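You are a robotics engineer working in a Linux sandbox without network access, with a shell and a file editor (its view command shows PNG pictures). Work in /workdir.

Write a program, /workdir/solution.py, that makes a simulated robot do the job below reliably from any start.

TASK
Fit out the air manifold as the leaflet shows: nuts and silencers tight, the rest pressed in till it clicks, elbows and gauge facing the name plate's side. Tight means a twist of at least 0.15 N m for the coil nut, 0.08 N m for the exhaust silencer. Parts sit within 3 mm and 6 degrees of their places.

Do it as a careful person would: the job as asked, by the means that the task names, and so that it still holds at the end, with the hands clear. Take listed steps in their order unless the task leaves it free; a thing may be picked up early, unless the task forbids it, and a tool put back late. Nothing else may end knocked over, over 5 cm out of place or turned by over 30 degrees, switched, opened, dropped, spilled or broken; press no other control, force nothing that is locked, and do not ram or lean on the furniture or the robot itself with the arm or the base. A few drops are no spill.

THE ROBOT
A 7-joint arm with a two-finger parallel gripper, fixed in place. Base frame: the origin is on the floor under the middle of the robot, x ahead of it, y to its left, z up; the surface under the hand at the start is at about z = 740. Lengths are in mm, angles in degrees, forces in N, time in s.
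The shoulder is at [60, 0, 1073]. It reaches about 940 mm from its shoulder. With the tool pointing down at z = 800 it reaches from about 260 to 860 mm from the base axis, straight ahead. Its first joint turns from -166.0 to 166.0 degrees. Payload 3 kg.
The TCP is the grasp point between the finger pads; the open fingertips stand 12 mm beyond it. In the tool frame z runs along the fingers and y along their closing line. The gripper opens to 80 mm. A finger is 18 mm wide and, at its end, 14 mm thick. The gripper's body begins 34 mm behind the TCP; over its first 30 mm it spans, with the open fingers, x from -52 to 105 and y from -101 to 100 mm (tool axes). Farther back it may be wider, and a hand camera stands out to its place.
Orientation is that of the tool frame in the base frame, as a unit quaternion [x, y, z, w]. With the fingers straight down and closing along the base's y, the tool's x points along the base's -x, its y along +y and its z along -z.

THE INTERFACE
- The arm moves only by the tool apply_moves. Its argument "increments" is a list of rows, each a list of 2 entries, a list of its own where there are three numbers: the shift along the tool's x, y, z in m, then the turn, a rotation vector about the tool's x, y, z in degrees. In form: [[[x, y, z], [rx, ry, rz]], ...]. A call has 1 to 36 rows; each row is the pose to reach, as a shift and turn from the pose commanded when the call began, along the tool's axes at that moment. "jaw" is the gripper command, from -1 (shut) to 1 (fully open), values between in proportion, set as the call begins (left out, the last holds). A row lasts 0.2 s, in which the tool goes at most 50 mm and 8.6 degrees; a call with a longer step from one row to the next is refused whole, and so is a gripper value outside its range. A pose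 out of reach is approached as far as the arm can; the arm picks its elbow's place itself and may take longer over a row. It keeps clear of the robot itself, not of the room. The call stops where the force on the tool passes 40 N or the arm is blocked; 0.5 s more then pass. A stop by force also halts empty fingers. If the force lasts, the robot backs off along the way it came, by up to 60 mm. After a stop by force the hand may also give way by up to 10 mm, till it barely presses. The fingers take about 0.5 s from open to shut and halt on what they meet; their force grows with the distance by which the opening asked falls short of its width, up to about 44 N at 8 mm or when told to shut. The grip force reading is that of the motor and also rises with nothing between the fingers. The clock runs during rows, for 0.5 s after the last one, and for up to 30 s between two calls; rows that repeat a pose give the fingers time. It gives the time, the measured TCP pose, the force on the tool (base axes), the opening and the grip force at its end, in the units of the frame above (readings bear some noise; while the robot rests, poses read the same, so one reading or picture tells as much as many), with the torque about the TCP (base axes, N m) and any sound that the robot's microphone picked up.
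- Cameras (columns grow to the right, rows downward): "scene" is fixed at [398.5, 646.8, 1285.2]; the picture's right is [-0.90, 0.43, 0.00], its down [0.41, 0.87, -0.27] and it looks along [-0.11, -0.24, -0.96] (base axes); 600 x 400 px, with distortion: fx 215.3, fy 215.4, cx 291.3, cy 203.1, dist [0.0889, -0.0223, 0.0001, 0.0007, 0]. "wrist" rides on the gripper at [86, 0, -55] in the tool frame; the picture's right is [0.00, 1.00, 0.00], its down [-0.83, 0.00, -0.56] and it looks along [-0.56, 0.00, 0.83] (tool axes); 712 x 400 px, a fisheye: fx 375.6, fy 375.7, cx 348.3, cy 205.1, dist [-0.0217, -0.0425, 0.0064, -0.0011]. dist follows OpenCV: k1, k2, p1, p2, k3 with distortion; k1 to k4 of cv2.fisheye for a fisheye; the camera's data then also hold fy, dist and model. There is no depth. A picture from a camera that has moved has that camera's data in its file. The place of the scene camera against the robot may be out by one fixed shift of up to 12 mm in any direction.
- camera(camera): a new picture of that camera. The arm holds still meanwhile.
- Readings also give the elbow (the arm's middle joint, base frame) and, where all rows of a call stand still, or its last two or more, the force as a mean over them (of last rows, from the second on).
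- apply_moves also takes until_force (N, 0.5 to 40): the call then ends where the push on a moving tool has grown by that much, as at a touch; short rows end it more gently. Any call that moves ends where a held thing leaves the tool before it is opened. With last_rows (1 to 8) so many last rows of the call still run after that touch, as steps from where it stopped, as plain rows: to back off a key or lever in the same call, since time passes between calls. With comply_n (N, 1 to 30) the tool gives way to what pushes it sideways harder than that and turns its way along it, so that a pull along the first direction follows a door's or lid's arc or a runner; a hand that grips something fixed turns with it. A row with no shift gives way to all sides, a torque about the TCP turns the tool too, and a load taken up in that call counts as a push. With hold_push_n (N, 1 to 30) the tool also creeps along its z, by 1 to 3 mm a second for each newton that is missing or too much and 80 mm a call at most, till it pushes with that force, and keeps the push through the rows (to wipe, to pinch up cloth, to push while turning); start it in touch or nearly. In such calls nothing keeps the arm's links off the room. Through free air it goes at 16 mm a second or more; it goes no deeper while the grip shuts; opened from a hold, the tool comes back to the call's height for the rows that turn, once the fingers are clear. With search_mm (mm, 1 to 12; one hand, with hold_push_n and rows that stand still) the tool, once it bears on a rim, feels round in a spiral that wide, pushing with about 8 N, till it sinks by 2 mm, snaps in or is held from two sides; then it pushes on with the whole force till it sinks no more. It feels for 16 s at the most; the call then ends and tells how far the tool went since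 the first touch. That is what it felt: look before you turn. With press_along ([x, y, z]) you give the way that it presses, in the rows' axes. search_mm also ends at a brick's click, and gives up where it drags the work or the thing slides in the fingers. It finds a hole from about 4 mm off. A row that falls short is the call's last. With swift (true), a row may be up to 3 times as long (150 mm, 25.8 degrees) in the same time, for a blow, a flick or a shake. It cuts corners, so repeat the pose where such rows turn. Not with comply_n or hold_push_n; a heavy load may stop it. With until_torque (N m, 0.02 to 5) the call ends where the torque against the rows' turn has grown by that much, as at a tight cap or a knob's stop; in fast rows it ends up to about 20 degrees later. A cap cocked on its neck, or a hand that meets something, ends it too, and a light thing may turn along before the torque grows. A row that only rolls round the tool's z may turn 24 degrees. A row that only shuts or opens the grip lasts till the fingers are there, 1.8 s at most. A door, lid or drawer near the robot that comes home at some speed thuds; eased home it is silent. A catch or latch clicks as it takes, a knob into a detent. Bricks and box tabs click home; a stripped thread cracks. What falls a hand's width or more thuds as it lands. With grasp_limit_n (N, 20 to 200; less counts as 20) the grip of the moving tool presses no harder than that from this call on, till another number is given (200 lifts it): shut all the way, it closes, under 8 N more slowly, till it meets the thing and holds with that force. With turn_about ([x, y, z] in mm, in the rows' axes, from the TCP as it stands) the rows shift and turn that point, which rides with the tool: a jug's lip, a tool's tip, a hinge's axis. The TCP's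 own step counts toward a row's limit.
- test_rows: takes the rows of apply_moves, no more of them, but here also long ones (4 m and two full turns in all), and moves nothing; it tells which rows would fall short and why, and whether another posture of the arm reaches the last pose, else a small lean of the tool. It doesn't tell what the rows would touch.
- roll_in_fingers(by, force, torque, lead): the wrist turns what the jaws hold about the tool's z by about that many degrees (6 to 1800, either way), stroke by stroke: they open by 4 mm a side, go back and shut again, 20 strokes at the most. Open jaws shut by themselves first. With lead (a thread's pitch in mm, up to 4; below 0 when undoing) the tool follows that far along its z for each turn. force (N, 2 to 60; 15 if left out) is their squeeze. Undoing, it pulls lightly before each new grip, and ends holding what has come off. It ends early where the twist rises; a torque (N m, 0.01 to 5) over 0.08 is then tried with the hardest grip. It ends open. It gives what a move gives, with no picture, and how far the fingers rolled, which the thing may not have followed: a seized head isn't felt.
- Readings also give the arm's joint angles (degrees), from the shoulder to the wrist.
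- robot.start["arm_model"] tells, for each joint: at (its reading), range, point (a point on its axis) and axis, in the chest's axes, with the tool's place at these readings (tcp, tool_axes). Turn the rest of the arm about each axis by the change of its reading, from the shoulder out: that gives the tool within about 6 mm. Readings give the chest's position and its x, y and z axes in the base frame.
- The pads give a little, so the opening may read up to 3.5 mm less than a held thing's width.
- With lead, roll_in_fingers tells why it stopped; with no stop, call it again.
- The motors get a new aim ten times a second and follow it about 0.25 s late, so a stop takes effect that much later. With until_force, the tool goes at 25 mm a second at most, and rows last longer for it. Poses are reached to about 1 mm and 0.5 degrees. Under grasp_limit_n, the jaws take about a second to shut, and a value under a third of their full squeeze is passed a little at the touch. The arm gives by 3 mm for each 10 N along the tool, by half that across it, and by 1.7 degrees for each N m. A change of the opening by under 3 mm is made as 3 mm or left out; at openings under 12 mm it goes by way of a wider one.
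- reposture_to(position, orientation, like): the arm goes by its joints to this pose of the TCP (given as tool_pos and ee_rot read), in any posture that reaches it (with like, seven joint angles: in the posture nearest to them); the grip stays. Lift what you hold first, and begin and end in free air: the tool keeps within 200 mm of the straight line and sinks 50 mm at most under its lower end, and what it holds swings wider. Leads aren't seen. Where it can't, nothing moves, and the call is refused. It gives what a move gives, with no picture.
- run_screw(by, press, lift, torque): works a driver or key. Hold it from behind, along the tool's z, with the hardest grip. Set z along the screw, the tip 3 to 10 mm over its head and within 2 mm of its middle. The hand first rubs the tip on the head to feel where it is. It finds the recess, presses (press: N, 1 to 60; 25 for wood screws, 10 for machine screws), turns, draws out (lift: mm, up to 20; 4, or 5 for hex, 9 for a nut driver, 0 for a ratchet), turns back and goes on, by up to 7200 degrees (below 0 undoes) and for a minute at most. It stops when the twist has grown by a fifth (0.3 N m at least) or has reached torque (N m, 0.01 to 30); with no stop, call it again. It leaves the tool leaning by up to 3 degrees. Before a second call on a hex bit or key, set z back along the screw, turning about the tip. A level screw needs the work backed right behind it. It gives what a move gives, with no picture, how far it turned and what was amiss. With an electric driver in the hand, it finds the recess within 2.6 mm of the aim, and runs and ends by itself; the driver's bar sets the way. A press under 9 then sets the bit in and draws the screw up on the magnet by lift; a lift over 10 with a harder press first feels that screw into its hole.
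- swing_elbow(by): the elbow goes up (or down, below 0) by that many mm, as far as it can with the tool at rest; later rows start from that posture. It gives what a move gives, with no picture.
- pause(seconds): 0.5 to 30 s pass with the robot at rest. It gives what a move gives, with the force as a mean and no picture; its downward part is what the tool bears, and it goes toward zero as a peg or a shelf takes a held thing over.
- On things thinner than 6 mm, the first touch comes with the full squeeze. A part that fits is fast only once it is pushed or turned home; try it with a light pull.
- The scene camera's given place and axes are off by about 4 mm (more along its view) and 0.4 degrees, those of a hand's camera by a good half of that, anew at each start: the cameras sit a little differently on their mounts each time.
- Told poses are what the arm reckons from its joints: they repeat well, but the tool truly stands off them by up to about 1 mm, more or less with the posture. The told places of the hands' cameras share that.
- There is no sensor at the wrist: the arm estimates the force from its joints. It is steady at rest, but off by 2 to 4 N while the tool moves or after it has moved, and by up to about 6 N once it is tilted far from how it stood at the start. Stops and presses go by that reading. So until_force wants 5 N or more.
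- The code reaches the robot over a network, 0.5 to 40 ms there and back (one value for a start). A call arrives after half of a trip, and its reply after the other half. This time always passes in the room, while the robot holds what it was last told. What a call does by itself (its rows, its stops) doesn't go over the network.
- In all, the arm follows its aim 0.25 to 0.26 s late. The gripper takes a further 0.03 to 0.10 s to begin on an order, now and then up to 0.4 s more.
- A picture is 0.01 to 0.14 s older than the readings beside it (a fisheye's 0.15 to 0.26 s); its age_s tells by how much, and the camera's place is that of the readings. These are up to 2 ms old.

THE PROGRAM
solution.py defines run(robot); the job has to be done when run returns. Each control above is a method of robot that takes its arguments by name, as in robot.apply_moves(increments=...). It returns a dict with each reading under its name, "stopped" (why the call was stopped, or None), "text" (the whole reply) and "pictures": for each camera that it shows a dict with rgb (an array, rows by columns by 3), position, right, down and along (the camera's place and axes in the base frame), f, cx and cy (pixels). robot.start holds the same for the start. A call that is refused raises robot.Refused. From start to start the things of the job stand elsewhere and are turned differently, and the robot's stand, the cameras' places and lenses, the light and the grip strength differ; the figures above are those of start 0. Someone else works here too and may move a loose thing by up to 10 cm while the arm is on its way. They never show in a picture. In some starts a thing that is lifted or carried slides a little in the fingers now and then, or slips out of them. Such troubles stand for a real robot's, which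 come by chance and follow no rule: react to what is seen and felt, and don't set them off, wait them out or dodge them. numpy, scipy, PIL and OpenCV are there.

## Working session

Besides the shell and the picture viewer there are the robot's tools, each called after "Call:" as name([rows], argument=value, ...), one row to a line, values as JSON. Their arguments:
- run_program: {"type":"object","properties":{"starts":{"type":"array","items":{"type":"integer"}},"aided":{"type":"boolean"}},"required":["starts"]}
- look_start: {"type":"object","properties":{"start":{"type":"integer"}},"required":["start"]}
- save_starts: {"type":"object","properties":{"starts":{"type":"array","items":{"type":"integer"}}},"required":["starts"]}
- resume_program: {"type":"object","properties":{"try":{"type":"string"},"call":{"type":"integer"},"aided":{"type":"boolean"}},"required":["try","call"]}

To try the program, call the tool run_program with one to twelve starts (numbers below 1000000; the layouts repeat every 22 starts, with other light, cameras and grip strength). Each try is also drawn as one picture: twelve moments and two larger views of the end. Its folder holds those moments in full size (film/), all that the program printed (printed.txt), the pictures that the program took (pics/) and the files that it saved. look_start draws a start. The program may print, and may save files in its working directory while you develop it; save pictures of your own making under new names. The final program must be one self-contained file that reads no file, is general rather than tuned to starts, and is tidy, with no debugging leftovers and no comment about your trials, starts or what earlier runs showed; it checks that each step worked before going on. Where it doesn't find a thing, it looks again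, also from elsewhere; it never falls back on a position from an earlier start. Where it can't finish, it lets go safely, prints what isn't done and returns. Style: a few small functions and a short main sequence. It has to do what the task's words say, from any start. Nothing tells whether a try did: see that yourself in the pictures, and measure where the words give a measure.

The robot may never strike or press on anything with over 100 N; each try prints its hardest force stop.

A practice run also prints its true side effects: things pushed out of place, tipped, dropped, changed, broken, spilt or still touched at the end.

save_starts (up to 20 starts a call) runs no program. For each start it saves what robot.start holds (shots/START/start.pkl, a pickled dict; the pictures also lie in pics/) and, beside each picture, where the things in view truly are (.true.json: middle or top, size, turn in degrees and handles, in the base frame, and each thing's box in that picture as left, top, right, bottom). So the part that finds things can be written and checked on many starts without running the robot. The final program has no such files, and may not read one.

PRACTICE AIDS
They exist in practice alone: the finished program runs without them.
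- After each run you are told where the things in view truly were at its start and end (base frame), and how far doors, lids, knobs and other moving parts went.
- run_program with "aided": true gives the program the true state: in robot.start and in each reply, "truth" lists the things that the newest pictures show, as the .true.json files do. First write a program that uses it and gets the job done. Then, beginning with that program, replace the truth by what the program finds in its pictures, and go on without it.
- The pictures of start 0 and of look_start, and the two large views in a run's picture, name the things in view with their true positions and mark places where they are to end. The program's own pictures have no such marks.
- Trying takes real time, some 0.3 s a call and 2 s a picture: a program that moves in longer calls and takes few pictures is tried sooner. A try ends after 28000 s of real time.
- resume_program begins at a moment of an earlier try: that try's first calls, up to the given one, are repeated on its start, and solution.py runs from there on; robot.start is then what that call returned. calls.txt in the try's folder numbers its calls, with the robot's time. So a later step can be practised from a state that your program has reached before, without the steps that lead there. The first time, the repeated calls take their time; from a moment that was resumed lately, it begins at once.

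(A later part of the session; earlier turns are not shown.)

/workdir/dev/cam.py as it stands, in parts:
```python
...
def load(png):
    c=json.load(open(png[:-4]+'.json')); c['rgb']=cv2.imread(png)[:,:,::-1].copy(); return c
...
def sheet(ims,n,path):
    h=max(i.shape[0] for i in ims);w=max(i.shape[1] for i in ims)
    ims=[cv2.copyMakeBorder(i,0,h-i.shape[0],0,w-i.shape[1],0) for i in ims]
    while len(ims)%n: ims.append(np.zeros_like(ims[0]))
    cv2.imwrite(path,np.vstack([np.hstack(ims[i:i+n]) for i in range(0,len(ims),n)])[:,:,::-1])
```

```bash
cd /workdir; cat dev/src/c_view.py dev/src/e_arm.py; cat solution.py | tail -80; cat dev/t_dims2.py
```

```text
# ---------------------------------------------------------------- pictures

MOUNT = pose((86.66, -0.2, -55.4), np.array([[0, 1, 0], [-0.82688, 0, -0.56238], [-0.56238, 0, 0.82688]]).T)


class View:
    """One picture of the hand's camera; `fix` is how the camera truly sits on its mount."""

    def __init__(self, picture, fix=np.eye(4)):
        axes = np.array([picture["right"], picture["down"], picture["along"]], float).T
        self.told = pose(picture["position"], Rotation.from_matrix(axes).as_matrix())
        self.tool = self.told @ inv(MOUNT)
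        self.camera = self.told @ fix
        self.focal = np.array([picture["f"], picture["fy"]])
        self.centre = np.array([picture["cx"], picture["cy"]])
        self.dist = np.r_[picture["dist"][::-1], 1.0]
        self.rgb = cv2.GaussianBlur(picture["rgb"].astype(np.float32), (0, 0), 0.6)

    @property
    def eye(self):
        return self.camera[:3, 3]

    def project(self, points):
        q = (points - self.eye) @ self.camera[:3, :3]
        r = np.maximum(np.hypot(q[..., 0], q[..., 1]), 1e-9)
        theta = np.minimum(np.arctan2(r, q[..., 2]), 1.4)
        return self.centre + self.focal * q[..., :2] * (theta * np.polyval(self.dist, theta ** 2) / r)[..., None]

    def rays(self, pixels):
        xy = (np.asarray(pixels, float) - self.centre) / self.focal
        theta = r = norm(xy, axis=-1, keepdims=True)
        for _ in range(8):
            theta = np.minimum(r / np.polyval(self.dist, theta ** 2), 1.4)
        return np.concatenate([unit(xy) * np.sin(theta), np.cos(theta)], -1) @ self.camera[:3, :3].T

    def on_plane(self, pixels, z):
        rays = self.rays(pixels)
        return self.eye + rays * (z - self.eye[2]) / np.minimum(rays[..., 2:], -1e-3)


def sample(image, pixels):
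    return cv2.remap(image, pixels.astype(np.float32), None, cv2.INTER_LINEAR, borderMode=cv2.BORDER_REPLICATE)


def outline(solids, eye):
    """Points and tangents of the edges that show from `eye`, in the solids' own frame."""
    edges = np.vstack([s.edges for s in solids])
    point, tangent, n1, n2 = edges.transpose(1, 0, 2)
    front1, front2 = ((eye - point) * n1).sum(1) > 0, ((eye - point) * n2).sum(1) > 0
    shown = (front1 != front2) | (front1 & ((n1 * n2).sum(1) < 0.55))
    point, tangent = point[shown], tangent[shown]
    depth = np.min([s.depth(eye, unit(point - eye)) for s in solids], axis=0)
    free = depth > norm(point - eye, axis=1) - 0.5
    return point[free], tangent[free]


def find_edges(view, points, tangents, reach):
    """Looks across each expected edge: its pixel, its normal, how far off it is seen, and how clearly."""
    pixels = view.project(points)
    normals = unit(view.project(points + 0.2 * tangents) - pixels) @ np.array([[0, 1], [-1, 0]])
    steps = np.arange(-reach - 1, reach + 1.01, 0.5)
    profile = sample(view.rgb, pixels[:, None] + steps[:, None] * normals[:, None])
    change = (profile[:, 2:] - profile[:, :-2]) / np.sqrt(profile[:, 1:-1].mean(2, keepdims=True) + 10)
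    grey = change.mean(2, keepdims=True)
    strength = np.sqrt(grey[..., 0] ** 2 + 4 * ((change - grey) ** 2).sum(2))
    peak = (strength[:, 1:-1] >= strength[:, 2:]) & (strength[:, 1:-1] > strength[:, :-2])
    merit = peak * np.sqrt(strength[:, 1:-1]) * np.exp(-0.5 * (steps[2:-2] / reach) ** 2)
    k, rows = merit.argmax(1) + 1, np.arange(len(points))
    before, best, after = strength[rows, k - 1], strength[rows, k], strength[rows, k + 1]
    offsets = steps[k + 1] + np.clip(0.25 * (after - before) / (2 * best - before - after + 1e-6), -0.5, 0.5)
    return pixels, normals, offsets, np.clip(best - 0.3, 0, 1) * (merit.max(1) > 0)


# ---------------------------------------------------------------- the arm

SHOULDER = np.array([60.0, 0.0, 1073.0])
UPPER, FORE = np.array([82.5, 0.0, 316.0]), np.array([-82.5, 0.0, 384.0])
WRIST_OFFSET, TOOL_LENGTH = 88.0, 207.0
LIMITS = np.array([[-164, 164], [-99, 99], [-164, 164], [22, 174], [-164, 164], [-33, 179], [-209, 119]], float)


def links(q):
    """The poses of the forearm's end and of the tool at the joint angles q."""
    elbow = pose(SHOULDER) @ turn(Z, q[0]) @ turn(Y, q[1]) @ turn(Z, q[2]) @ pose(UPPER) @ turn(Y, q[3])
    wrist = elbow @ pose(FORE) @ turn(Z, q[4])
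    return wrist, wrist @ turn(Y, q[5]) @ shift(-WRIST_OFFSET) @ turn(Z, q[6]) @ shift(z=TOOL_LENGTH)


def spun(vectors, axis, angles):
    """Each row of vectors turned about the y (1) or z (2) axis by its own angle in radians."""
    i, j = (axis + 1) % 3, (axis + 2) % 3
    out, c, s = np.array(vectors), np.cos(angles), np.sin(angles)
    out[..., i], out[..., j] = c * vectors[..., i] - s * vectors[..., j], s * vectors[..., i] + c * vectors[..., j]
    return out


def postures(tool):
    """All sets of joint angles that put the tool there, one for each degree of the last joint."""
    q7 = np.radians(np.arange(*LIMITS[6]))
    axes = spun(np.repeat(tool[:3, None, :3], len(q7), 1), 2, q7)
    reach = tool[:3, 3] - TOOL_LENGTH * tool[:3, 2] - SHOULDER + WRIST_OFFSET * axes[..., 0].T
    bend = ((reach ** 2).sum(1) - UPPER @ UPPER - FORE @ FORE) / (2 * norm(UPPER) * norm(FORE))
    q4 = np.radians(angle_between(UPPER, FORE)) + np.arccos(np.clip(bend, -1, 1))
    in_forearm = spun(np.tile(UPPER, (len(q7), 1)), 1, -q4) + FORE
    in_wrist = np.einsum("ni,inj->nj", reach, axes)
    sine = -in_wrist[:, 1] / in_forearm[:, 0]
    ok = np.tile(np.flatnonzero((abs(bend) < 1) & (abs(sine) < 1)), 2)
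    q4, q7, q5 = q4[ok], q7[ok], np.arcsin(sine[ok])
    q5[len(ok) // 2:] = np.pi - q5[len(ok) // 2:]
    q6 = np.arctan2(in_forearm[ok, 0] * np.cos(q5), in_forearm[ok, 2]) - np.arctan2(in_wrist[ok, 0], in_wrist[ok, 2])
    R = spun(spun(spun(axes[:, ok], 1, q6), 2, q5), 1, q4)
    q = np.degrees([np.arctan2(R[1, :, 2], R[0, :, 2]), np.arccos(np.clip(R[2, :, 2], -1, 1)),
                    np.arctan2(R[2, :, 1], -R[2, :, 0]), q4, q5, q6, q7]).T
    q = np.vstack([q, q * (1, -1, 1, 1, 1, 1, 1) + (180, 0, 180, 0, 0, 0, 0)])
    q[:, :6] = wrapped(q[:, :6])
    return q[joint_room(q).min(1) > 3]


def joint_room(q):
    return np.minimum(q - LIMITS[:, 0], LIMITS[:, 1] - q)


def strain(q):
    """How awkward a posture is: near a joint's end, or with the elbow swung aside."""
    return 3 * np.exp(-joint_room(q) / 10).sum(-1) + (q[..., 2] / 40) ** 2 + (q[..., 4] / 120) ** 2


def posture(tool, near=None):
    """The easiest posture for a tool pose, or the one nearest to `near`; None if it is out of reach."""
    q = postures(tool)
    q = q[abs(q[:, 2]) < 75]
    if not len(q):
        return None
    return q[np.argmin(strain(q) + (0 if near is None else (((q - near) / 15) ** 2).sum(1)))]


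def hand_pose(place, azimuth, lean=0.0):
    """Fingers down with the camera looking towards `azimuth`; a positive lean lowers the camera."""
    return pose(place) @ turn(Z, azimuth) @ turn(Y, 180 - lean)


# ---------------------------------------------------------------- the arm

SHOULDER = np.array([60.0, 0.0, 1073.0])
UPPER, FORE = np.array([82.5, 0.0, 316.0]), np.array([-82.5, 0.0, 384.0])
WRIST_OFFSET, TOOL_LENGTH = 88.0, 207.0
LIMITS = np.array([[-164, 164], [-99, 99], [-164, 164], [22, 174], [-164, 164], [-33, 179], [-209, 119]], float)


def links(q):
    """The poses of the forearm's end and of the tool at the joint angles q."""
    elbow = pose(SHOULDER) @ turn(Z, q[0]) @ turn(Y, q[1]) @ turn(Z, q[2]) @ pose(UPPER) @ turn(Y, q[3])
    wrist = elbow @ pose(FORE) @ turn(Z, q[4])
    return wrist, wrist @ turn(Y, q[5]) @ shift(-WRIST_OFFSET) @ turn(Z, q[6]) @ shift(z=TOOL_LENGTH)


def spun(vectors, axis, angles):
    """Each row of vectors turned about the y (1) or z (2) axis by its own angle in radians."""
    i, j = (axis + 1) % 3, (axis + 2) % 3
    out, c, s = np.array(vectors), np.cos(angles), np.sin(angles)
    out[..., i], out[..., j] = c * vectors[..., i] - s * vectors[..., j], s * vectors[..., i] + c * vectors[..., j]
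    return out


def postures(tool):
    """All sets of joint angles that put the tool there, one for each degree of the last joint."""
    q7 = np.radians(np.arange(*LIMITS[6]))
    axes = spun(np.repeat(tool[:3, None, :3], len(q7), 1), 2, q7)
    reach = tool[:3, 3] - TOOL_LENGTH * tool[:3, 2] - SHOULDER + WRIST_OFFSET * axes[..., 0].T
    bend = ((reach ** 2).sum(1) - UPPER @ UPPER - FORE @ FORE) / (2 * norm(UPPER) * norm(FORE))
    q4 = np.radians(angle_between(UPPER, FORE)) + np.arccos(np.clip(bend, -1, 1))
    in_forearm = spun(np.tile(UPPER, (len(q7), 1)), 1, -q4) + FORE
    in_wrist = np.einsum("ni,inj->nj", reach, axes)
    sine = -in_wrist[:, 1] / in_forearm[:, 0]
    ok = np.tile(np.flatnonzero((abs(bend) < 1) & (abs(sine) < 1)), 2)
    q4, q7, q5 = q4[ok], q7[ok], np.arcsin(sine[ok])
    q5[len(ok) // 2:] = np.pi - q5[len(ok) // 2:]
    q6 = np.arctan2(in_forearm[ok, 0] * np.cos(q5), in_forearm[ok, 2]) - np.arctan2(in_wrist[ok, 0], in_wrist[ok, 2])
    R = spun(spun(spun(axes[:, ok], 1, q6), 2, q5), 1, q4)
    q = np.degrees([np.arctan2(R[1, :, 2], R[0, :, 2]), np.arccos(np.clip(R[2, :, 2], -1, 1)),
                    np.arctan2(R[2, :, 1], -R[2, :, 0]), q4, q5, q6, q7]).T
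    q = np.vstack([q, q * (1, -1, 1, 1, 1, 1, 1) + (180, 0, 180, 0, 0, 0, 0)])
    q[:, :6] = wrapped(q[:, :6])
    return q[joint_room(q).min(1) > 3]


def joint_room(q):
    return np.minimum(q - LIMITS[:, 0], LIMITS[:, 1] - q)


def strain(q):
    """How awkward a posture is: near a joint's end, or with the elbow swung aside."""
    return 3 * np.exp(-joint_room(q) / 10).sum(-1) + (q[..., 2] / 40) ** 2 + (q[..., 4] / 120) ** 2


def posture(tool, near=None):
    """The easiest posture for a tool pose, or the one nearest to `near`; None if it is out of reach."""
    q = postures(tool)
    q = q[abs(q[:, 2]) < 75]
    if not len(q):
        return None
    return q[np.argmin(strain(q) + (0 if near is None else (((q - near) / 15) ** 2).sum(1)))]


def hand_pose(place, azimuth, lean=0.0):
    """Fingers down with the camera looking towards `azimuth`; a positive lean lowers the camera."""
    return pose(place) @ turn(Z, azimuth) @ turn(Y, 180 - lean)


import pickle
def run(robot):
    robot.apply_moves(increments=[[[0,0,0],[0,0,0]]],jaw=-1)
    k=0; out=[]
    for r,lean,azs in ((360,-25,range(110,-51,-32)),(560,-10,range(-50,111,32))):
        for az in azs:
            T=hand_pose((0,0,0),az,lean); eye=np.array([60+r*np.cos(np.radians(az)),r*np.sin(np.radians(az)),1090]); T[:3,3]=eye-T[:3,:3]@MOUNT[:3,3]
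            q=posture(T)
            try: o=robot.reposture_to(position=T[:3,3].tolist(),orientation=Rotation.from_matrix(T[:3,:3]).as_quat().tolist(),like=q.tolist())
            except robot.Refused as e: print('refused',r,az,e); continue
            if o['stopped']: print(o['stopped'])
            robot.pause(seconds=0.5); robot.camera(camera='wrist')
from t_dims import *
FIX=nudged(np.eye(4),np.array([.1,3.2,.15,-.01,-.01,-.36]))
def VV(n,ks=range(5)): return [View(pickle.load(open(f'../runs/007_start2/{n}{k}.pkl','rb'))['pictures']['wrist']) for k in ks]
ims=[]
def do(name,mk,p0,names,ks=range(5)):
    V=VV(name,ks)
    def build(x):
        S,T=mk(*x[6:]); return S,shift(*x[:3])@turn(Z,x[3])@turn(Y,x[4])@turn(X,x[5])@T,FIX
    x=fit(V,build,list(p0)+list(names.values()),[5,5,5,10,3,3]+[1.5]*len(names))
    print(name,x[:6],dict(zip(names,x[6:].round(2).tolist())))
    S,T,_=build(x); ims.extend([draw(v,S,T,300) for v in V]+[np.zeros((9,9,3),np.uint8)]*(5-len(V)))
LIE=turn(Y,90) # part z -> +x
do('cap',lambda d,h,sd,sl:([rod('red',(0,d),(h-1,d),(h,d-2)),rod('red',(-sl,sd-1.6),(-sl+.8,sd),(0,sd))],LIE),[406.4,304,747,68+180,0,0],dict(d=14,h=16,sd=7.6,sl=14))
do('sil',lambda td,tl,hd,hh,bd,h,c:([rod('brass',(-tl,td),(0,td)),rod('brass',(0,hd),(hh,hd),sides=6,at=turn(Z,30)),rod('bronze',(hh,bd),(h-c,bd),(h,bd-2*c))],LIE),[378.5,386,748,2,0,0],dict(td=9,tl=5.5,hd=19,hh=8,bd=14,h=27,c=2.5))
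do('elbow',lambda d,h,sd,sl,ah,ad,al,cl,cd:([rod('white',(0,d),(h-2,d),(h,d-4)),rod('black',(-sl,sd-1.6),(-sl+.8,sd),(0,sd)),rod('white',(0,ad),(al,ad),at=shift(z=ah)@turn(X,90)),rod('blue',(al,cd),(cl,cd),at=shift(z=ah)@turn(X,90))],LIE),[340,451,747,-144-90,0,0],dict(d=14,h=24,sd=7.6,sl=14,ah=16,ad=13.6,al=20,cl=23,cd=12))
do('gauge',lambda d,t,c,q,sd,sl:([rod('black',(-t/2,d-2),(-t/2+1,d),(t/2-1,d),(t/2,d-2),sides=32,at=shift(z=c)@turn(Y,90)),box('brass',(-q/2,q/2),(-q/2,q/2),(0,14)),rod('brass',(-sl,sd-1.6),(-sl+.8,sd),(0,sd))],LIE),[670,422,750,-13-90,0,0],dict(d=40,t=20,c=33,q=14,sd=7.6,sl=14))
do('plug',lambda w,h,p,pl,gz,gd,gl:([box('grey',(-w/2,w/2),(-w/2,w/2),(0,h),(1.5,1.5,1.5)),box('black',(-p/2,p/2),(-p/2,p/2),(-pl,0)),rod('black',(w/2,gd),(gl,gd),sides=8,at=shift(z=gz)@turn(X,-90)@turn(Z,22.5))],LIE),[341,-136,753,-117+142,0,0],dict(w=26,h=26,p=11.6,pl=8,gz=13,gd=14,gl=18))
do('coil',lambda w,l,h,bd,sy,sw,sh,so:([box('black',(-w/2,w/2),(-l/2,l/2),(0,h),(2.5,2.5,0)),hole(bd,0,0,h),box('black',(-sw/2,sw/2),(sy-sw/2,sy+sw/2),(0,sh)),box('hole',(-so/2,so/2),(sy-so/2,sy+so/2),(sh-.1,sh+.05))],np.eye(4)),[426,-309,740,28,0,0],dict(w=28,l=30,h=32,bd=10.6,sy=31,sw=28,sh=14,so=14))
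do('nut',lambda d,h,b:([rod('brass',(0,d),(h,d),sides=28),hole(b,0,0,h)],np.eye(4)),[477,201,740,0,0,0],dict(d=22,h=12,b=7.5),[0,1,2,3])
sheet(ims,5,'/tmp/a.png')
```

View /workdir/start0/pics/000_scene.png

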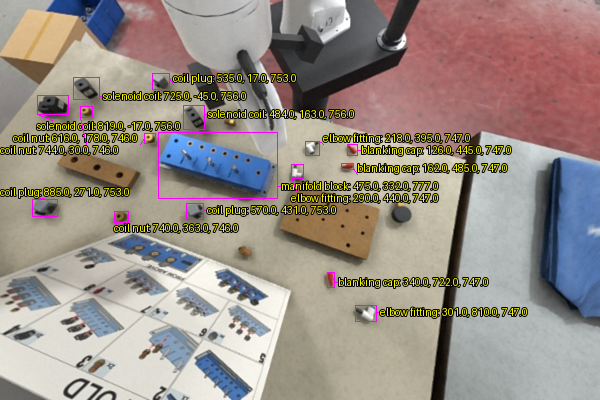

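```bash
cd /workdir/dev; cat cam.py; cat t_dims.py | head -70; ls ../runs/008_start22 ../runs/008_start22/pics; python -c "
from cam import *
import glob,cv2
ims=[cv2.imread(f)[...,::-1] for f in sorted(glob.glob('../runs/008_start22/pics/*wrist.png'))]
print(len(ims))
sheet([cv2.resize(i,None,fx=.7,fy=.7,interpolation=cv2.INTER_AREA) for i in ims[-12:]],3,'/tmp/a.png')
"
```

```text
import numpy as np, cv2, json, pickle
def axes(c): return np.array([c['right'],c['down'],c['along']],float).T
def project(c,P):
    P=np.asarray(P,float); q=(P-np.array(c['position']))@axes(c)
    k=c['dist']
    if c['model']=='fisheye':
        r=np.hypot(q[...,0],q[...,1]); th=np.arctan2(r,q[...,2]); t2=th*th
        s=th*(1+t2*(k[0]+t2*(k[1]+t2*(k[2]+t2*k[3]))))/np.maximum(r,1e-9)
        x,y=q[...,0]*s,q[...,1]*s
    else:
        a,b=q[...,0]/q[...,2],q[...,1]/q[...,2]; r2=a*a+b*b; s=1+r2*(k[0]+r2*(k[1]+r2*k[4]))
        x=a*s+2*k[2]*a*b+k[3]*(r2+2*a*a); y=b*s+k[2]*(r2+2*b*b)+2*k[3]*a*b
    return np.stack([c['cx']+c['f']*x,c['cy']+c['fy']*y],-1)
def rays(c,uv):
    uv=np.asarray(uv,float); x=(uv[...,0]-c['cx'])/c['f']; y=(uv[...,1]-c['cy'])/c['fy']; k=c['dist']
    if c['model']=='fisheye':
        rd=np.hypot(x,y); th=rd.copy()
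        for _ in range(20):
            t2=th*th; th=np.minimum(rd/(1+t2*(k[0]+t2*(k[1]+t2*(k[2]+t2*k[3])))),1.45)
        s=np.sin(th)/np.maximum(rd,1e-9); q=np.stack([x*s,y*s,np.cos(th)],-1)
    else:
        a,b=x.copy(),y.copy()
        for _ in range(20):
            r2=a*a+b*b; s=1+r2*(k[0]+r2*(k[1]+r2*k[4])); a,b=x/s,y/s
        q=np.stack([a,b,np.ones_like(a)],-1); q/=np.linalg.norm(q,axis=-1,keepdims=True)
    return q@axes(c).T
def on_plane(c,uv,z):
    d=rays(c,uv); o=np.array(c['position']); return o+d*((z-o[2])/d[...,2])[...,None]
def load(png):
    c=json.load(open(png[:-4]+'.json')); c['rgb']=cv2.imread(png)[:,:,::-1].copy(); return c
def plane_view(c,o,ex,ey,w,h,res):
    u,v=np.meshgrid((np.arange(w)-w/2)*res,(np.arange(h)-h/2)*res)
    P=np.array(o,float)+u[...,None]*np.array(ex,float)+v[...,None]*np.array(ey,float)
    uv=project(c,P).astype(np.float32)
    return cv2.remap(c['rgb'],uv[...,0],uv[...,1],cv2.INTER_CUBIC)
def tri(cs,uvs):
    A=np.zeros((3,3));b=np.zeros(3)
    for c,uv in zip(cs,uvs):
        d=rays(c,np.array(uv,float)); M=np.eye(3)-np.outer(d,d); A+=M; b+=M@np.array(c['position'])
    return np.linalg.solve(A,b)
def sheet(ims,n,path):
    h=max(i.shape[0] for i in ims);w=max(i.shape[1] for i in ims)
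    ims=[cv2.copyMakeBorder(i,0,h-i.shape[0],0,w-i.shape[1],0) for i in ims]
    while len(ims)%n: ims.append(np.zeros_like(ims[0]))
    cv2.imwrite(path,np.vstack([np.hstack(ims[i:i+n]) for i in range(0,len(ims),n)])[:,:,::-1])
import pickle,sys
for f in ('a_geometry','b_shapes','c_view'): exec(open(f'src/{f}.py').read())
from cam import sheet
np.set_printoptions(precision=2,suppress=True,linewidth=150)
def fit(views,build,x0,sig,reaches=(8,5,3,2,2,1.5)):
    """build(x)->(solids,T,fix); generic numeric fit with shape params"""
    x=np.array(x0,float)
    for reach in reaches:
        S,T,fix=build(x); obs=[]
        for v in views:
            v.camera=v.told@fix
            P,t=outline(S,carry(inv(T),v.eye))
            px,n,off,w=find_edges(v,carry(T,P),t@T[:3,:3].T,reach)
            w=w*(px[:,1]<395)*(px[:,1]>5)*(px[:,0]>40)*(px[:,0]<670)*~((px[:,1]>285)&(abs(px[:,0]-348)>115))
            obs.append((P,px,n,off,w))
        cor=np.vstack([s.corners for s in S])
        J=[]
        # shape motion: each sample follows its edge's two corners (nearest pair)
        E0=np.vstack([s.edges[:,0] for s in S])
        from scipy.spatial import cKDTree
        own=np.concatenate([[i]*len(s.edges) for i,s in enumerate(S)]); tree=cKDTree(E0)
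        idx=[tree.query(o[0])[1] for o in obs]
        for k in range(len(x)):
            d=np.zeros(len(x)); d[k]=0.02; S2,T2,fix2=build(x+d); D=[]
            for s,s2 in zip(S,S2):
                dc=s2.corners-s.corners
                if abs(dc).max()<1e-9: D.append(np.zeros((len(s.edges),3))); continue
                rel=s.corners[None]-s.edges[:,0][:,None]; al=(rel*s.edges[:,1][:,None]).sum(2); on=norm(rel-al[...,None]*s.edges[:,1][:,None],axis=2)<1e-4
                wt=on/(abs(al)+1e-6); D.append(wt@dc/wt.sum(1,keepdims=True))
            D=np.vstack(D); col=[]
            for v,(P,px,n,off,w),ii in zip(views,obs,idx):
                v.camera=v.told@fix2; col.append(((v.project(carry(T2,P+D[ii]))-px)*n).sum(1)/0.02)
            J.append(np.concatenate(col))
        J=np.array(J).T; r=np.concatenate([o[3] for o in obs]); w0=np.concatenate([o[4] for o in obs]); dx=np.zeros(len(x))
        for it in range(6):
            w=w0/(1+((r-J@dx)/(reach/4))**2)**2
            dx=np.linalg.solve(J.T@(J*w[:,None])+np.diag(1/np.array(sig,float)**2),J.T@(w*r)+(np.array(x0)-x)/np.array(sig,float)**2)
        x+=dx
    S,T,fix=build(x)
    for v in views: v.camera=v.told@fix
    print('rms',np.sqrt((w*(r-J@dx)**2).sum()/w.sum()).round(2),'inl',(w.sum()/len(w)).round(2))
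    return x
def draw(v,S,T,size=300,half=None):
    P,t=outline(S,carry(inv(T),v.eye)); px=v.project(carry(T,P)); c=(px.max(0)+px.min(0))/2; h=half or (px.max(0)-px.min(0)).max()/2+12; s=size/2/h
    im=cv2.warpAffine((255*(v.rgb/255)**.6).astype(np.uint8),np.array([[s,0,size/2-s*c[0]],[0,s,size/2-s*c[1]]]),(size,size),flags=cv2.INTER_CUBIC)
    for p in (px-c)*s+size/2: cv2.circle(im,(int(round(p[0])),int(round(p[1]))),0,(0,255,0),-1)
    return im
if __name__=='__main__':
    V=[View(pickle.load(open(f'../runs/007_start2/b{k}.pkl','rb'))['pictures']['wrist']) for k in range(11)]
    def block(x):
        a,py,gx,gy,sx,s1,s2,ro,ri,rs,ty,th,tw,sw,sh=x[10:]
        S=[]
        for px,qy in [(a*(i-2.5),py) for i in range(6)]+[(gx,gy)]:
            S+=[rod('brass',(0,ro),(.1,ro),at=shift(px,qy)),hole(ri,px,qy,.1)]
        S+=[hole(rs,sx,s1,0),hole(rs,sx,s2,0)]
        for i in (-1,0,1): S+=[rod('steel',(0,sw),(sh,sw),at=shift(2*a*i,ty)),rod('steel',(sh,tw),(th,tw),at=shift(2*a*i,ty))]
        return S,shift(*x[:3])@turn(Z,x[3]),nudged(np.eye(4),x[4:10])
    x=fit(V,block,[566,119,774.5,-90.4]+[0,3,0,0,0,0]+[32,-27,-117,-1,117,22,-24,15,9,10.3,13,40,8,10,30],[5,5,5,5,2,2,2,.3,.3,.3]+[.001,.001]+[3]*13)
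    print(x)
    S,T,f=block(x); sheet([draw(v,S,T,900)[250:650] for v in V],2,'/tmp/a.png')
../runs/008_start22:
calls.txt
film
film.png
pics
printed.txt
solution.py

../runs/008_start22/pics:
000_scene.json
000_scene.png
000_wrist.json
000_wrist.png
005_wrist.json
005_wrist.png
008_wrist.json
008_wrist.png
012_wrist.json
012_wrist.png
015_wrist.json
015_wrist.png
019_wrist.json
019_wrist.png
022_wrist.json
022_wrist.png
026_wrist.json
026_wrist.png
029_wrist.json
029_wrist.png
033_wrist.json
033_wrist.png
036_wrist.json
036_wrist.png
040_wrist.json
040_wrist.png
043_wrist.json
043_wrist.png
13
```

View /tmp/a.png

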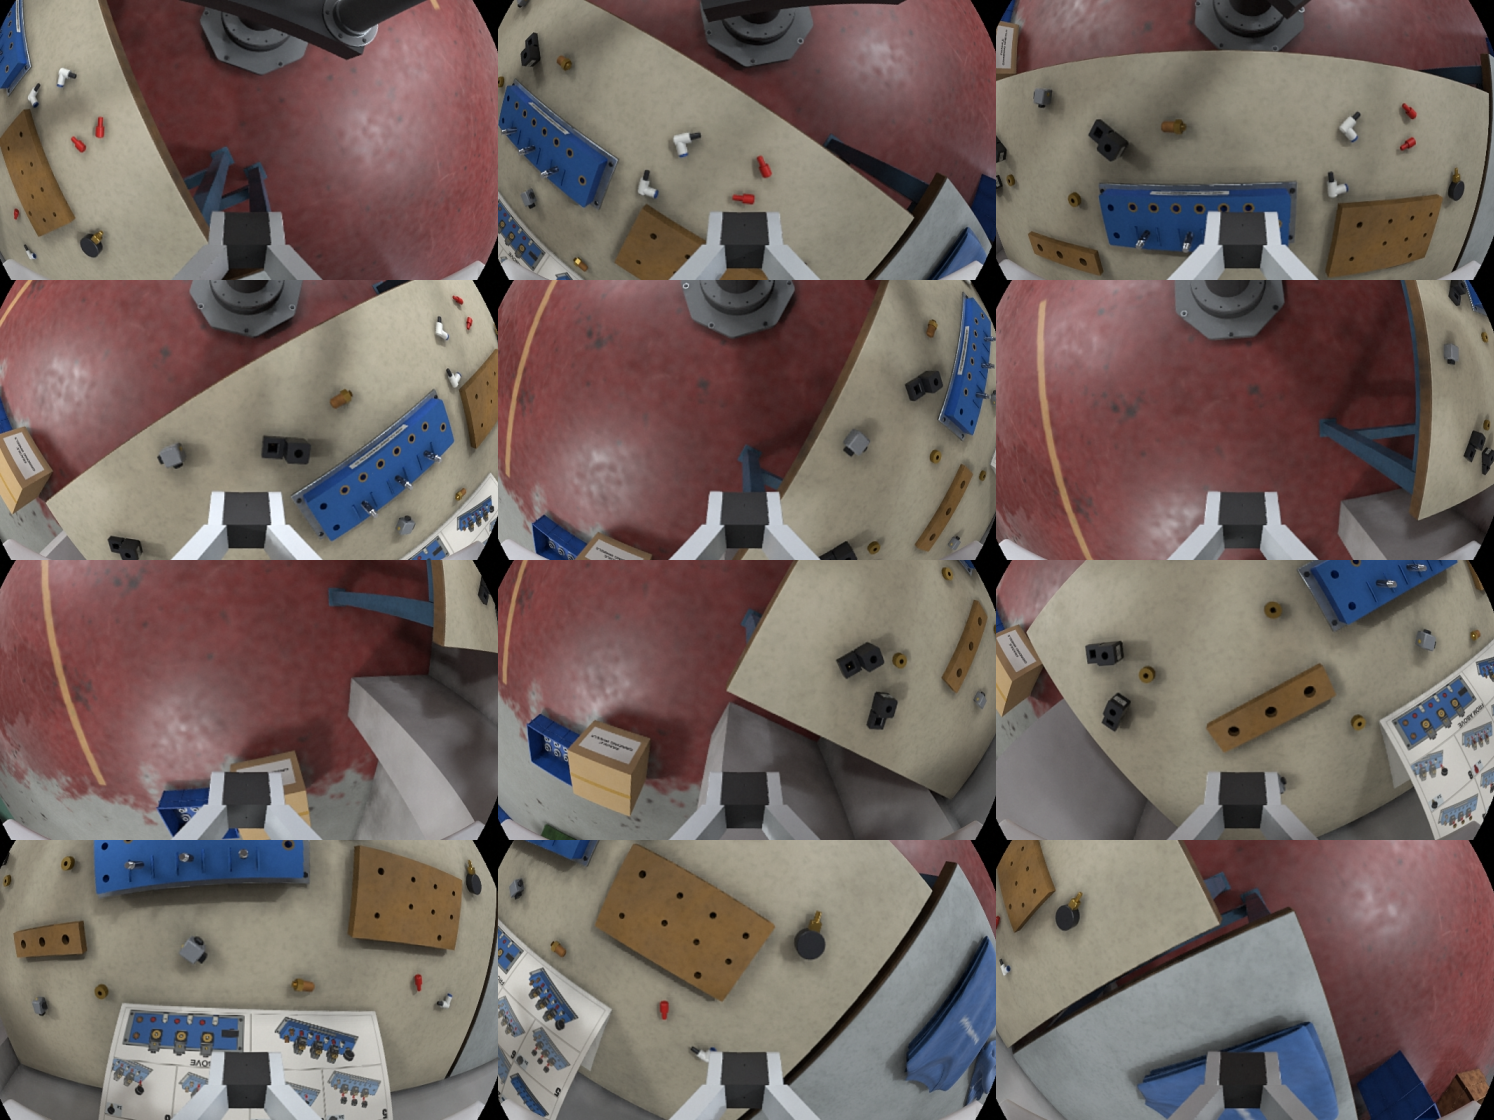

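```bash
cd /workdir/dev; python -c "
from cam import *
import glob,cv2
ims=[]
for s in range(22):
    f=glob.glob(f'../shots/{s}/pics/*scene.png')[0]
    im=cv2.imread(f)[...,::-1].copy(); cv2.putText(im,str(s),(5,30),0,1,(255,255,0),2); ims.append(cv2.resize(im,None,fx=.8,fy=.8,interpolation=cv2.INTER_AREA))
sheet(ims[:12],4,'/tmp/a.png'); sheet(ims[12:],4,'/tmp/b.png')
"; ls ../shots/0 ../shots/0/pics
```

```text
../shots/0:
pics
start.pkl

../shots/0/pics:
000_scene.json
000_scene.png
000_scene.true.json
000_wrist.json
000_wrist.png
000_wrist.true.json
```

View /tmp/a.png

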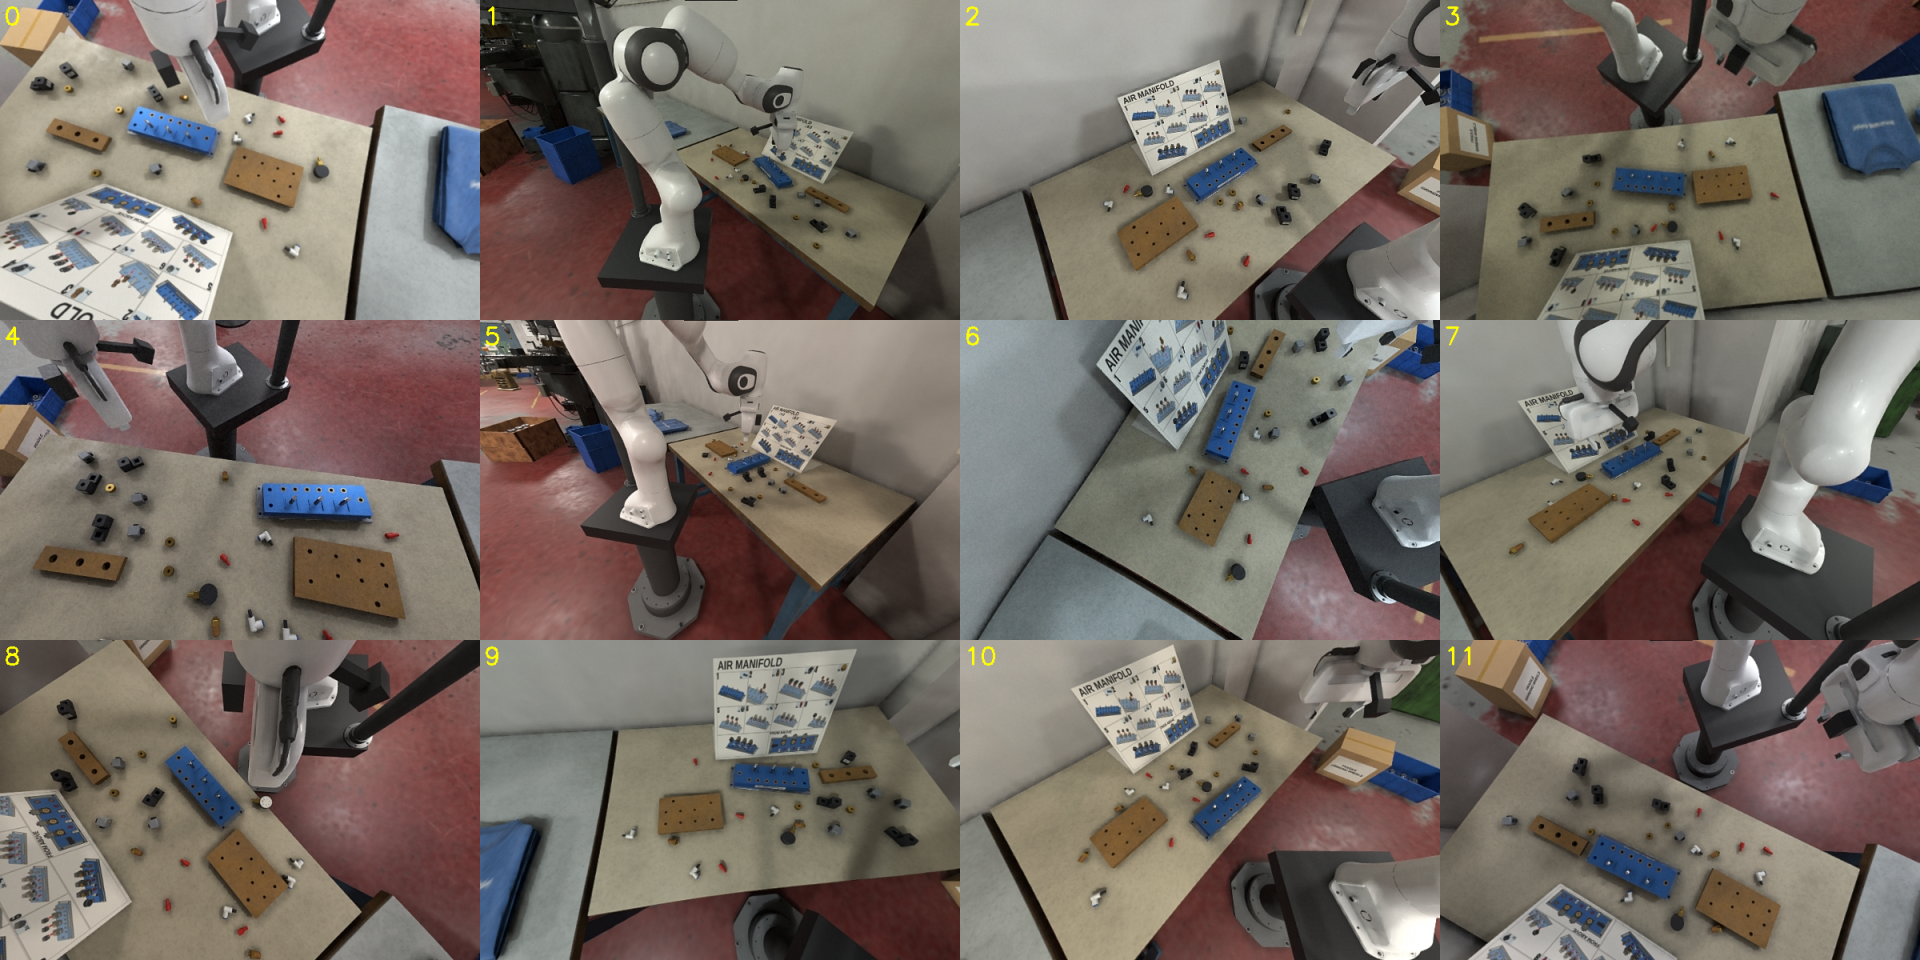

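View /tmp/b.png

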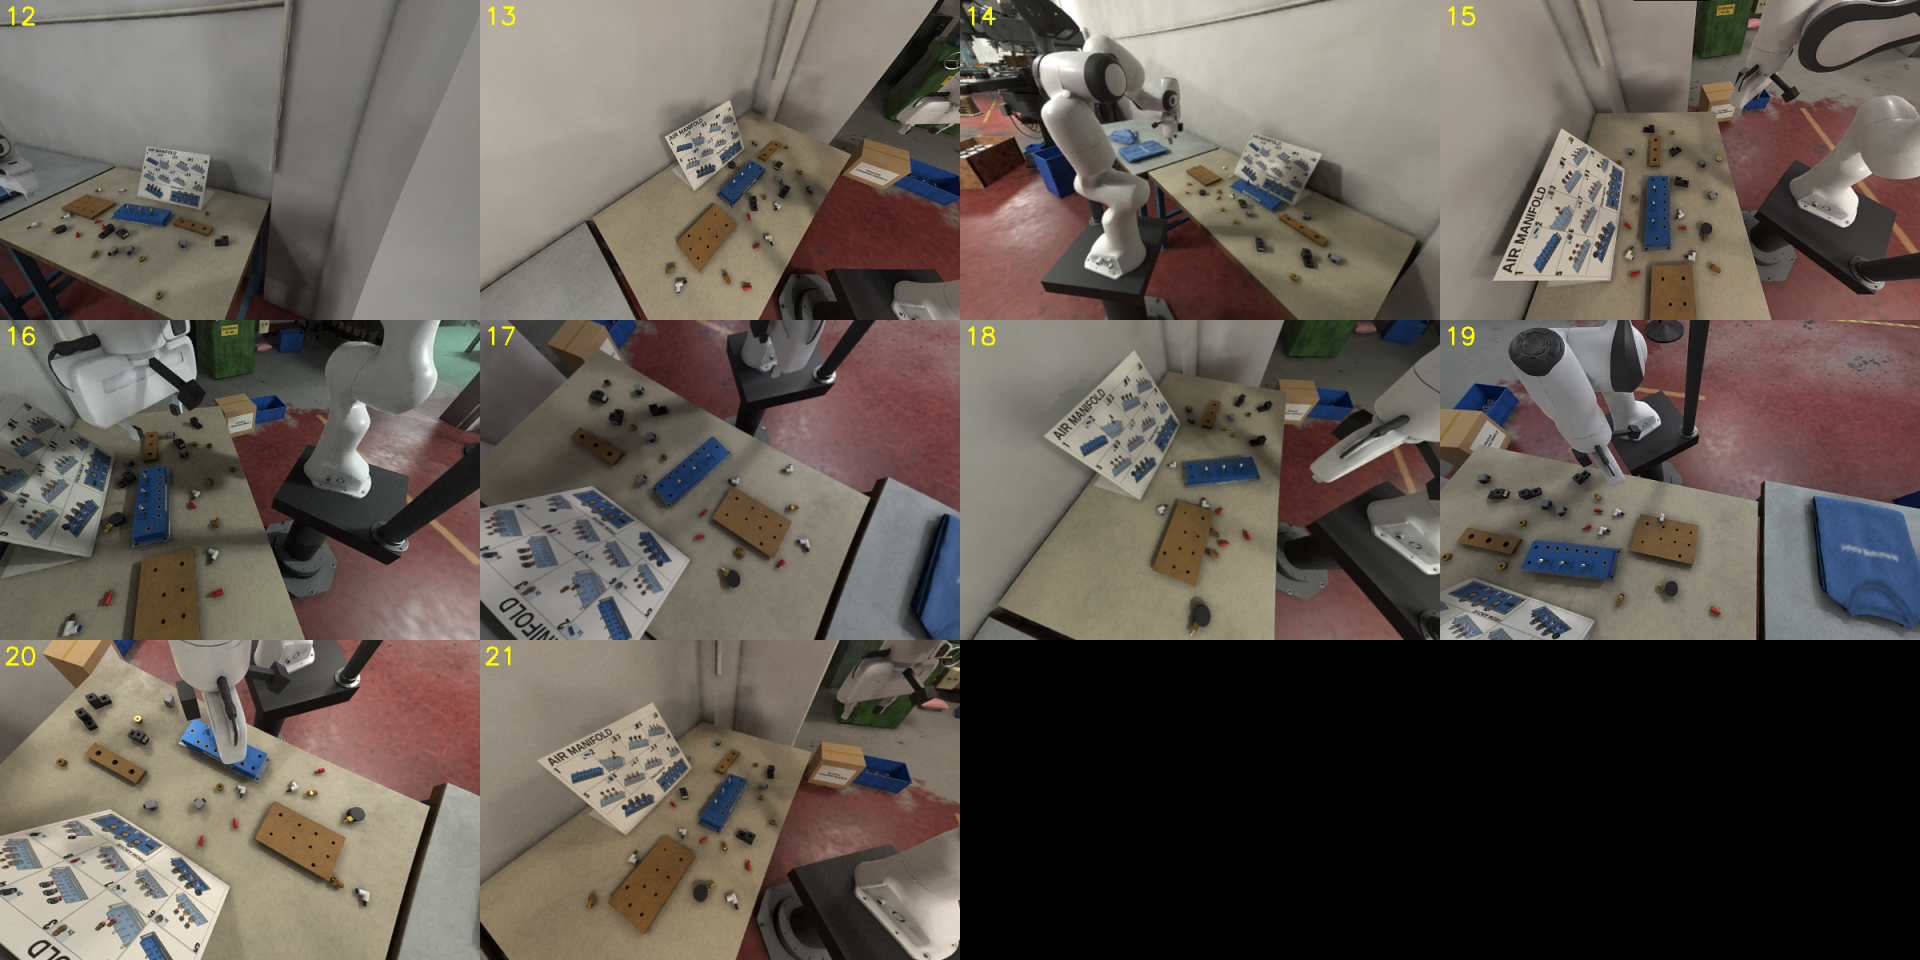

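```bash
cd /workdir/dev; python t_dims2.py 2>&1 | cut -c1-200; cat ../runs/007_start2/printed.txt | head -30 | cut -c1-250; python - <<'E'
import json
for t in json.load(open('../shots/2/pics/000_scene.true.json')): print(t) if isinstance(t,dict) else print(t)
E
cat ../shots/2/pics/000_scene.true.json | head -c 3000
```

```text
rms 0.24 inl 0.32
cap [406.46 304.31 746.98 248.81  -0.1    0.03] {'d': 13.83, 'h': 15.5, 'sd': 7.75, 'sl': 13.93}
rms 0.23 inl 0.34
sil [379.79 385.94 749.33   1.9    3.41   0.23] {'td': 9.17, 'tl': 4.95, 'hd': 19.44, 'hh': 8.98, 'bd': 14.83, 'h': 27.75, 'c': 2.52}
rms 0.22 inl 0.2
elbow [ 340.54  451.5   747.19 -234.14    0.3     0.38] {'d': 14.37, 'h': 23.46, 'sd': 7.47, 'sl': 14.19, 'ah': 16.34, 'ad': 13.5, 'al': 20.0, 'cl': 23.0, 'cd': 12.0}
rms 0.23 inl 0.34
gauge [ 670.23  420.56  749.7  -103.28   -0.04   -0.43] {'d': 40.61, 't': 20.04, 'c': 32.66, 'q': 13.47, 'sd': 7.52, 'sl': 14.23}
rms 0.22 inl 0.13
plug [ 340.56 -137.48  752.73   24.41    1.28    0.54] {'w': 25.28, 'h': 24.55, 'p': 11.91, 'pl': 6.52, 'gz': 13.68, 'gd': 13.73, 'gl': 18.23}
rms 0.23 inl 0.31
coil [ 426.25 -308.96  740.64   27.73    0.12   -0.17] {'w': 27.93, 'l': 30.0, 'h': 31.63, 'bd': 11.3, 'sy': 30.83, 'sw': 27.88, 'sh': 13.84, 'so': 14.57}
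rms 0.25 inl 0.31
nut [477.14 200.9  740.49   2.88   0.38  -0.78] {'d': 22.64, 'h': 11.62, 'b': 7.95}
rp [ 420. -200.  850.] 0.0 [-29.03   3.97  -0.01 154.16   0.    21.86 -29.04] -> [-0.2  0.2 -0.3] [ 4.83  0.03 -4.59  0.04  0.8   0.14 -0.56] 2.0 None
rp 2.0 [-0.2  0.2 -0.3] [0.   0.11 0.  ] [-0.4, 0.8, 1.1] [-0.03, -0.18, -0.01]
pause 3.0 [-0.2  0.4 -0.1] [0.   0.11 0.11] [-0.4, 0.9, 1.1] [-0.03, -0.17, -0.01]
(0, 0, 0)1,0 3.8 [-0.2  0.4 -0.1] [0.   0.11 0.11] [-0.4, 0.8, 1.2] [-0.01, -0.18, -0.01]
(0, 90, 0)2,0 4.7 [-0.5  0.5  0.4] [-0.23  0.    0.  ] [-0.4, -1.2, -0.5] [0.26, -0.1, -0.04]
(0, 0, 0)1,0 5.4 [-0.4  0.   0.3] [0.   0.11 0.11] [-0.2, -1.3, -0.7] [0.24, -0.04, -0.04]
(0, -90, 0)2,2 6.7 [-0.4 -0.2  0. ] [0.   0.11 0.11] [0.1, 0.1, 0.5] [0.01, -0.04, -0.07]
(0, 0, 0)1,0 7.4 [-0.3  0.   0.1] [0.   0.11 0.11] [0.1, 0.1, 0.7] [0.01, -0.04, -0.06]
(50, 0, 0)2,2 8.7 [0.2 0.1 0.2] [0.   0.11 0.11] [0.3, 0.5, 0.3] [-0.06, -0.07, -0.12]
(0.3, 0, 0)1,0 9.4 [-0.3  0.1  0.2] [0.   0.11 0.11] [0.2, 0.4, 0.5] [-0.06, -0.08, -0.12]
(0.3, 0, 0)1,0 10.2 [-0.6  0.1  0.2] [0.   0.11 0.11] [0.2, 0.4, 0.4] [-0.06, -0.07, -0.12]
(0.3, 0, 0)1,0 10.9 [-0.  -0.4  0.3] [0.   0.11 0.11] [0.1, 0.3, 0.7] [-0.05, -0.04, -0.08]
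(-0.3, 0, 0)1,0 11.6 [ 0.2 -0.4  0.3] [0.   0.11 0.11] [-0.1, 0.4, 0.7] [-0.06, -0.06, -0.08]
(-0.3, 0, 0)1,0 12.3 [-0.1  0.2  0.3] [0.   0.11 0.11] [0.6, -0.1, 0.5] [-0.07, -0.06, -0.07]
(-0.3, 0, 0)1,0 13.0 [0.1 0.2 0.3] [0.   0.11 0.11] [0.6, 0.0, 0.4] [-0.08, -0.06, -0.07]
(-0.3, 0, 0)1,0 13.7 [0.4 0.2 0.3] [0.   0.11 0.11] [0.5, 0.0, 0.5] [-0.08, -0.06, -0.06]
(0, 1, 0)1,0 14.5 [-0.2 -0.2  0.1] [0.   0.11 0.11] [0.9, 0.1, 0.5] [-0.08, -0.04, -0.03]
(0, -1, 0)1,0 15.2 [0.6 0.2 0.5] [0.   0.11 0.11] [-0.1, -1.0, 0.0] [-0.01, -0.11, 0.0]
(0, 0, -1)1,0 15.9 [0.6 0.  0.2] [0.   0.11 0.11] [0.2, -1.1, 0.4] [0.15, -0.08, -0.01]
(0, 0, -30)6,0 17.6 [-0.1  0.1  0.1] [0.   0.11 0.11] [0.5, 0.5, -0.2] [-0.02, -0.06, -0.11]
(0, 0, -30)6,2 19.7 [0.4 0.1 0.1] [0.   0.11 0.11] [0.9, 0.9, 0.6] [-0.06, 0.04, -0.04]
(0, 0, 30)6,2 21.8 [ 0.2  0.3 -0.6] [0.   0.11 0.11] [-0.6, 0.6, 0.3] [-0.12, -0.15, -0.08]
(0, 0, 0)1,0 22.6 [ 0.2  0.3 -0.6] [0.   0.11 0.11] [-0.7, 0.6, 0.3] [-0.12, -0.15, -0.09]
touch 25.1 [  0.2   0.  -50.7] [0.   0.11 0.11] [0.5, -0.1, 0.6] [0.04, -0.01, -0.02]
t: 25.1
tool_pos: [469.9, -200.0, 768.3]
ee_rot: [-0.001, 1.0, 0.0, -0.001]
force: [0.5, -0.1, 0.6]
ft_torque: [0.04, -0.01, -0.02]
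finger_gap: 80.1
time_s
things
{"time_s": 0.0, "things": [{"name": "manifold block", "centre": [565.0, 120.0, 777.0], "size": [300.0, 100.0, 75.0], "yaw": -90.0, "tilt": 0, "foot_top_z": [740.0, 815.0], "box": [277, 184, 374, 257]}, {"name": "solenoid coil", "centre": [320.0, 65.0, 756.0], "size": [28.0, 60.0, 32.0], "yaw": -126.0, "tilt": 0, "foot_top_z": [740.0, 772.0], "box": [395, 258, 415, 282]}, {"name": "solenoid coil", "centre": [360.0, -35.0, 756.0], "size": [28.0, 60.0, 32.0], "yaw": -135.0, "tilt": 0, "foot_top_z": [740.0, 772.0], "box": [409, 229, 426, 251]}, {"name": "solenoid coil", "centre": [419.0, -296.0, 756.0], "size": [28.0, 60.0, 32.0], "yaw": 28.0, "tilt": 0, "foot_top_z": [740.0, 772.0], "box": [448, 174, 464, 196]}, {"name": "coil nut", "centre": [477.0, 201.0, 746.0], "size": [23.0, 23.0, 12.0], "yaw": 42.0, "tilt": 0, "foot_top_z": [740.0, 752.0], "box": [321, 248, 329, 256]}, {"name": "coil plug", "centre": [743.0, -155.0, 753.0], "size": [26.0, 31.0, 35.0], "yaw": -57.0, "tilt": 90, "foot_top_z": [740.0, 766.0], "box": [348, 145, 358, 156]}, {"name": "elbow fitting", "centre": [331.0, 451.0, 747.0], "size": [14.0, 30.0, 38.0], "yaw": -144.0, "tilt": 90, "foot_top_z": [740.0, 754.0], "box": [271, 351, 286, 374]}, {"name": "blanking cap", "centre": [717.0, 446.0, 747.0], "size": [14.0, 14.0, 30.0], "yaw": 129.0, "tilt": 90, "foot_top_z": [740.0, 754.0], "box": [203, 231, 212, 241]}, {"name": "coil nut", "centre": [478.0, 141.0, 746.0], "size": [23.0, 23.0, 12.0], "yaw": 112.0, "tilt": 0, "foot_top_z": [740.0, 752.0], "box": [337, 236, 345, 245]}, {"name": "coil plug", "centre": [400.0, 85.0, 753.0], "size": [26.0, 31.0, 35.0], "yaw": 44.0, "tilt": 90, "foot_top_z": [740.0, 766.0], "box": [370, 242, 385, 258]}, {"name": "elbow fitting", "centre":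 [623.0, 316.0, 747.0], "size": [14.0, 30.0, 38.0], "yaw": -129.0, "tilt": 90, "foot_top_z": [740.0, 754.0], "box": [256, 230, 268, 243]}, {"name": "blanking cap", "centre": [286.0, 261.0, 747.0], "size": [14.0, 14.0, 30.0], "yaw": -65.0, "tilt": 90, "foot_top_z": [740.0, 754.0], "box": [353, 319, 363, 334]}, {"name": "coil nut", "centre": [662.0, -372.0, 746.0], "size": [23.0, 23.0, 12.0], "yaw": -178.0, "tilt": 0, "foot_top_z": [740.0, 752.0], "box": [407, 136, 413, 143]}, {"name": "coil plug", "centre": [348.0, -138.0, 753.0], "size": [26.0, 31.0, 35.0], "yaw": -117.0, "tilt": 90, "foot_top_z": [740.0, 766.0], "box": [435, 217, 452, 231]}, {"name": "elbow fitting", "centre": [690.0, 525.0, 747.0], "size": [14.0, 30.0, 38.0], "yaw": 53.0, "tilt": 90, "foot_top_z": [740.0, 754.0], "box": [179, 251, 191, 265]}, {"name": "blanking cap", "centre": [406.0, 303.0, 747.0], "size": [14.0, 14.0, 30.0], "yaw": 68.0, "tilt": 90, "foot_top_z": [740.0, 754.0], "box": [306, 289, 319, 297]}]}
```

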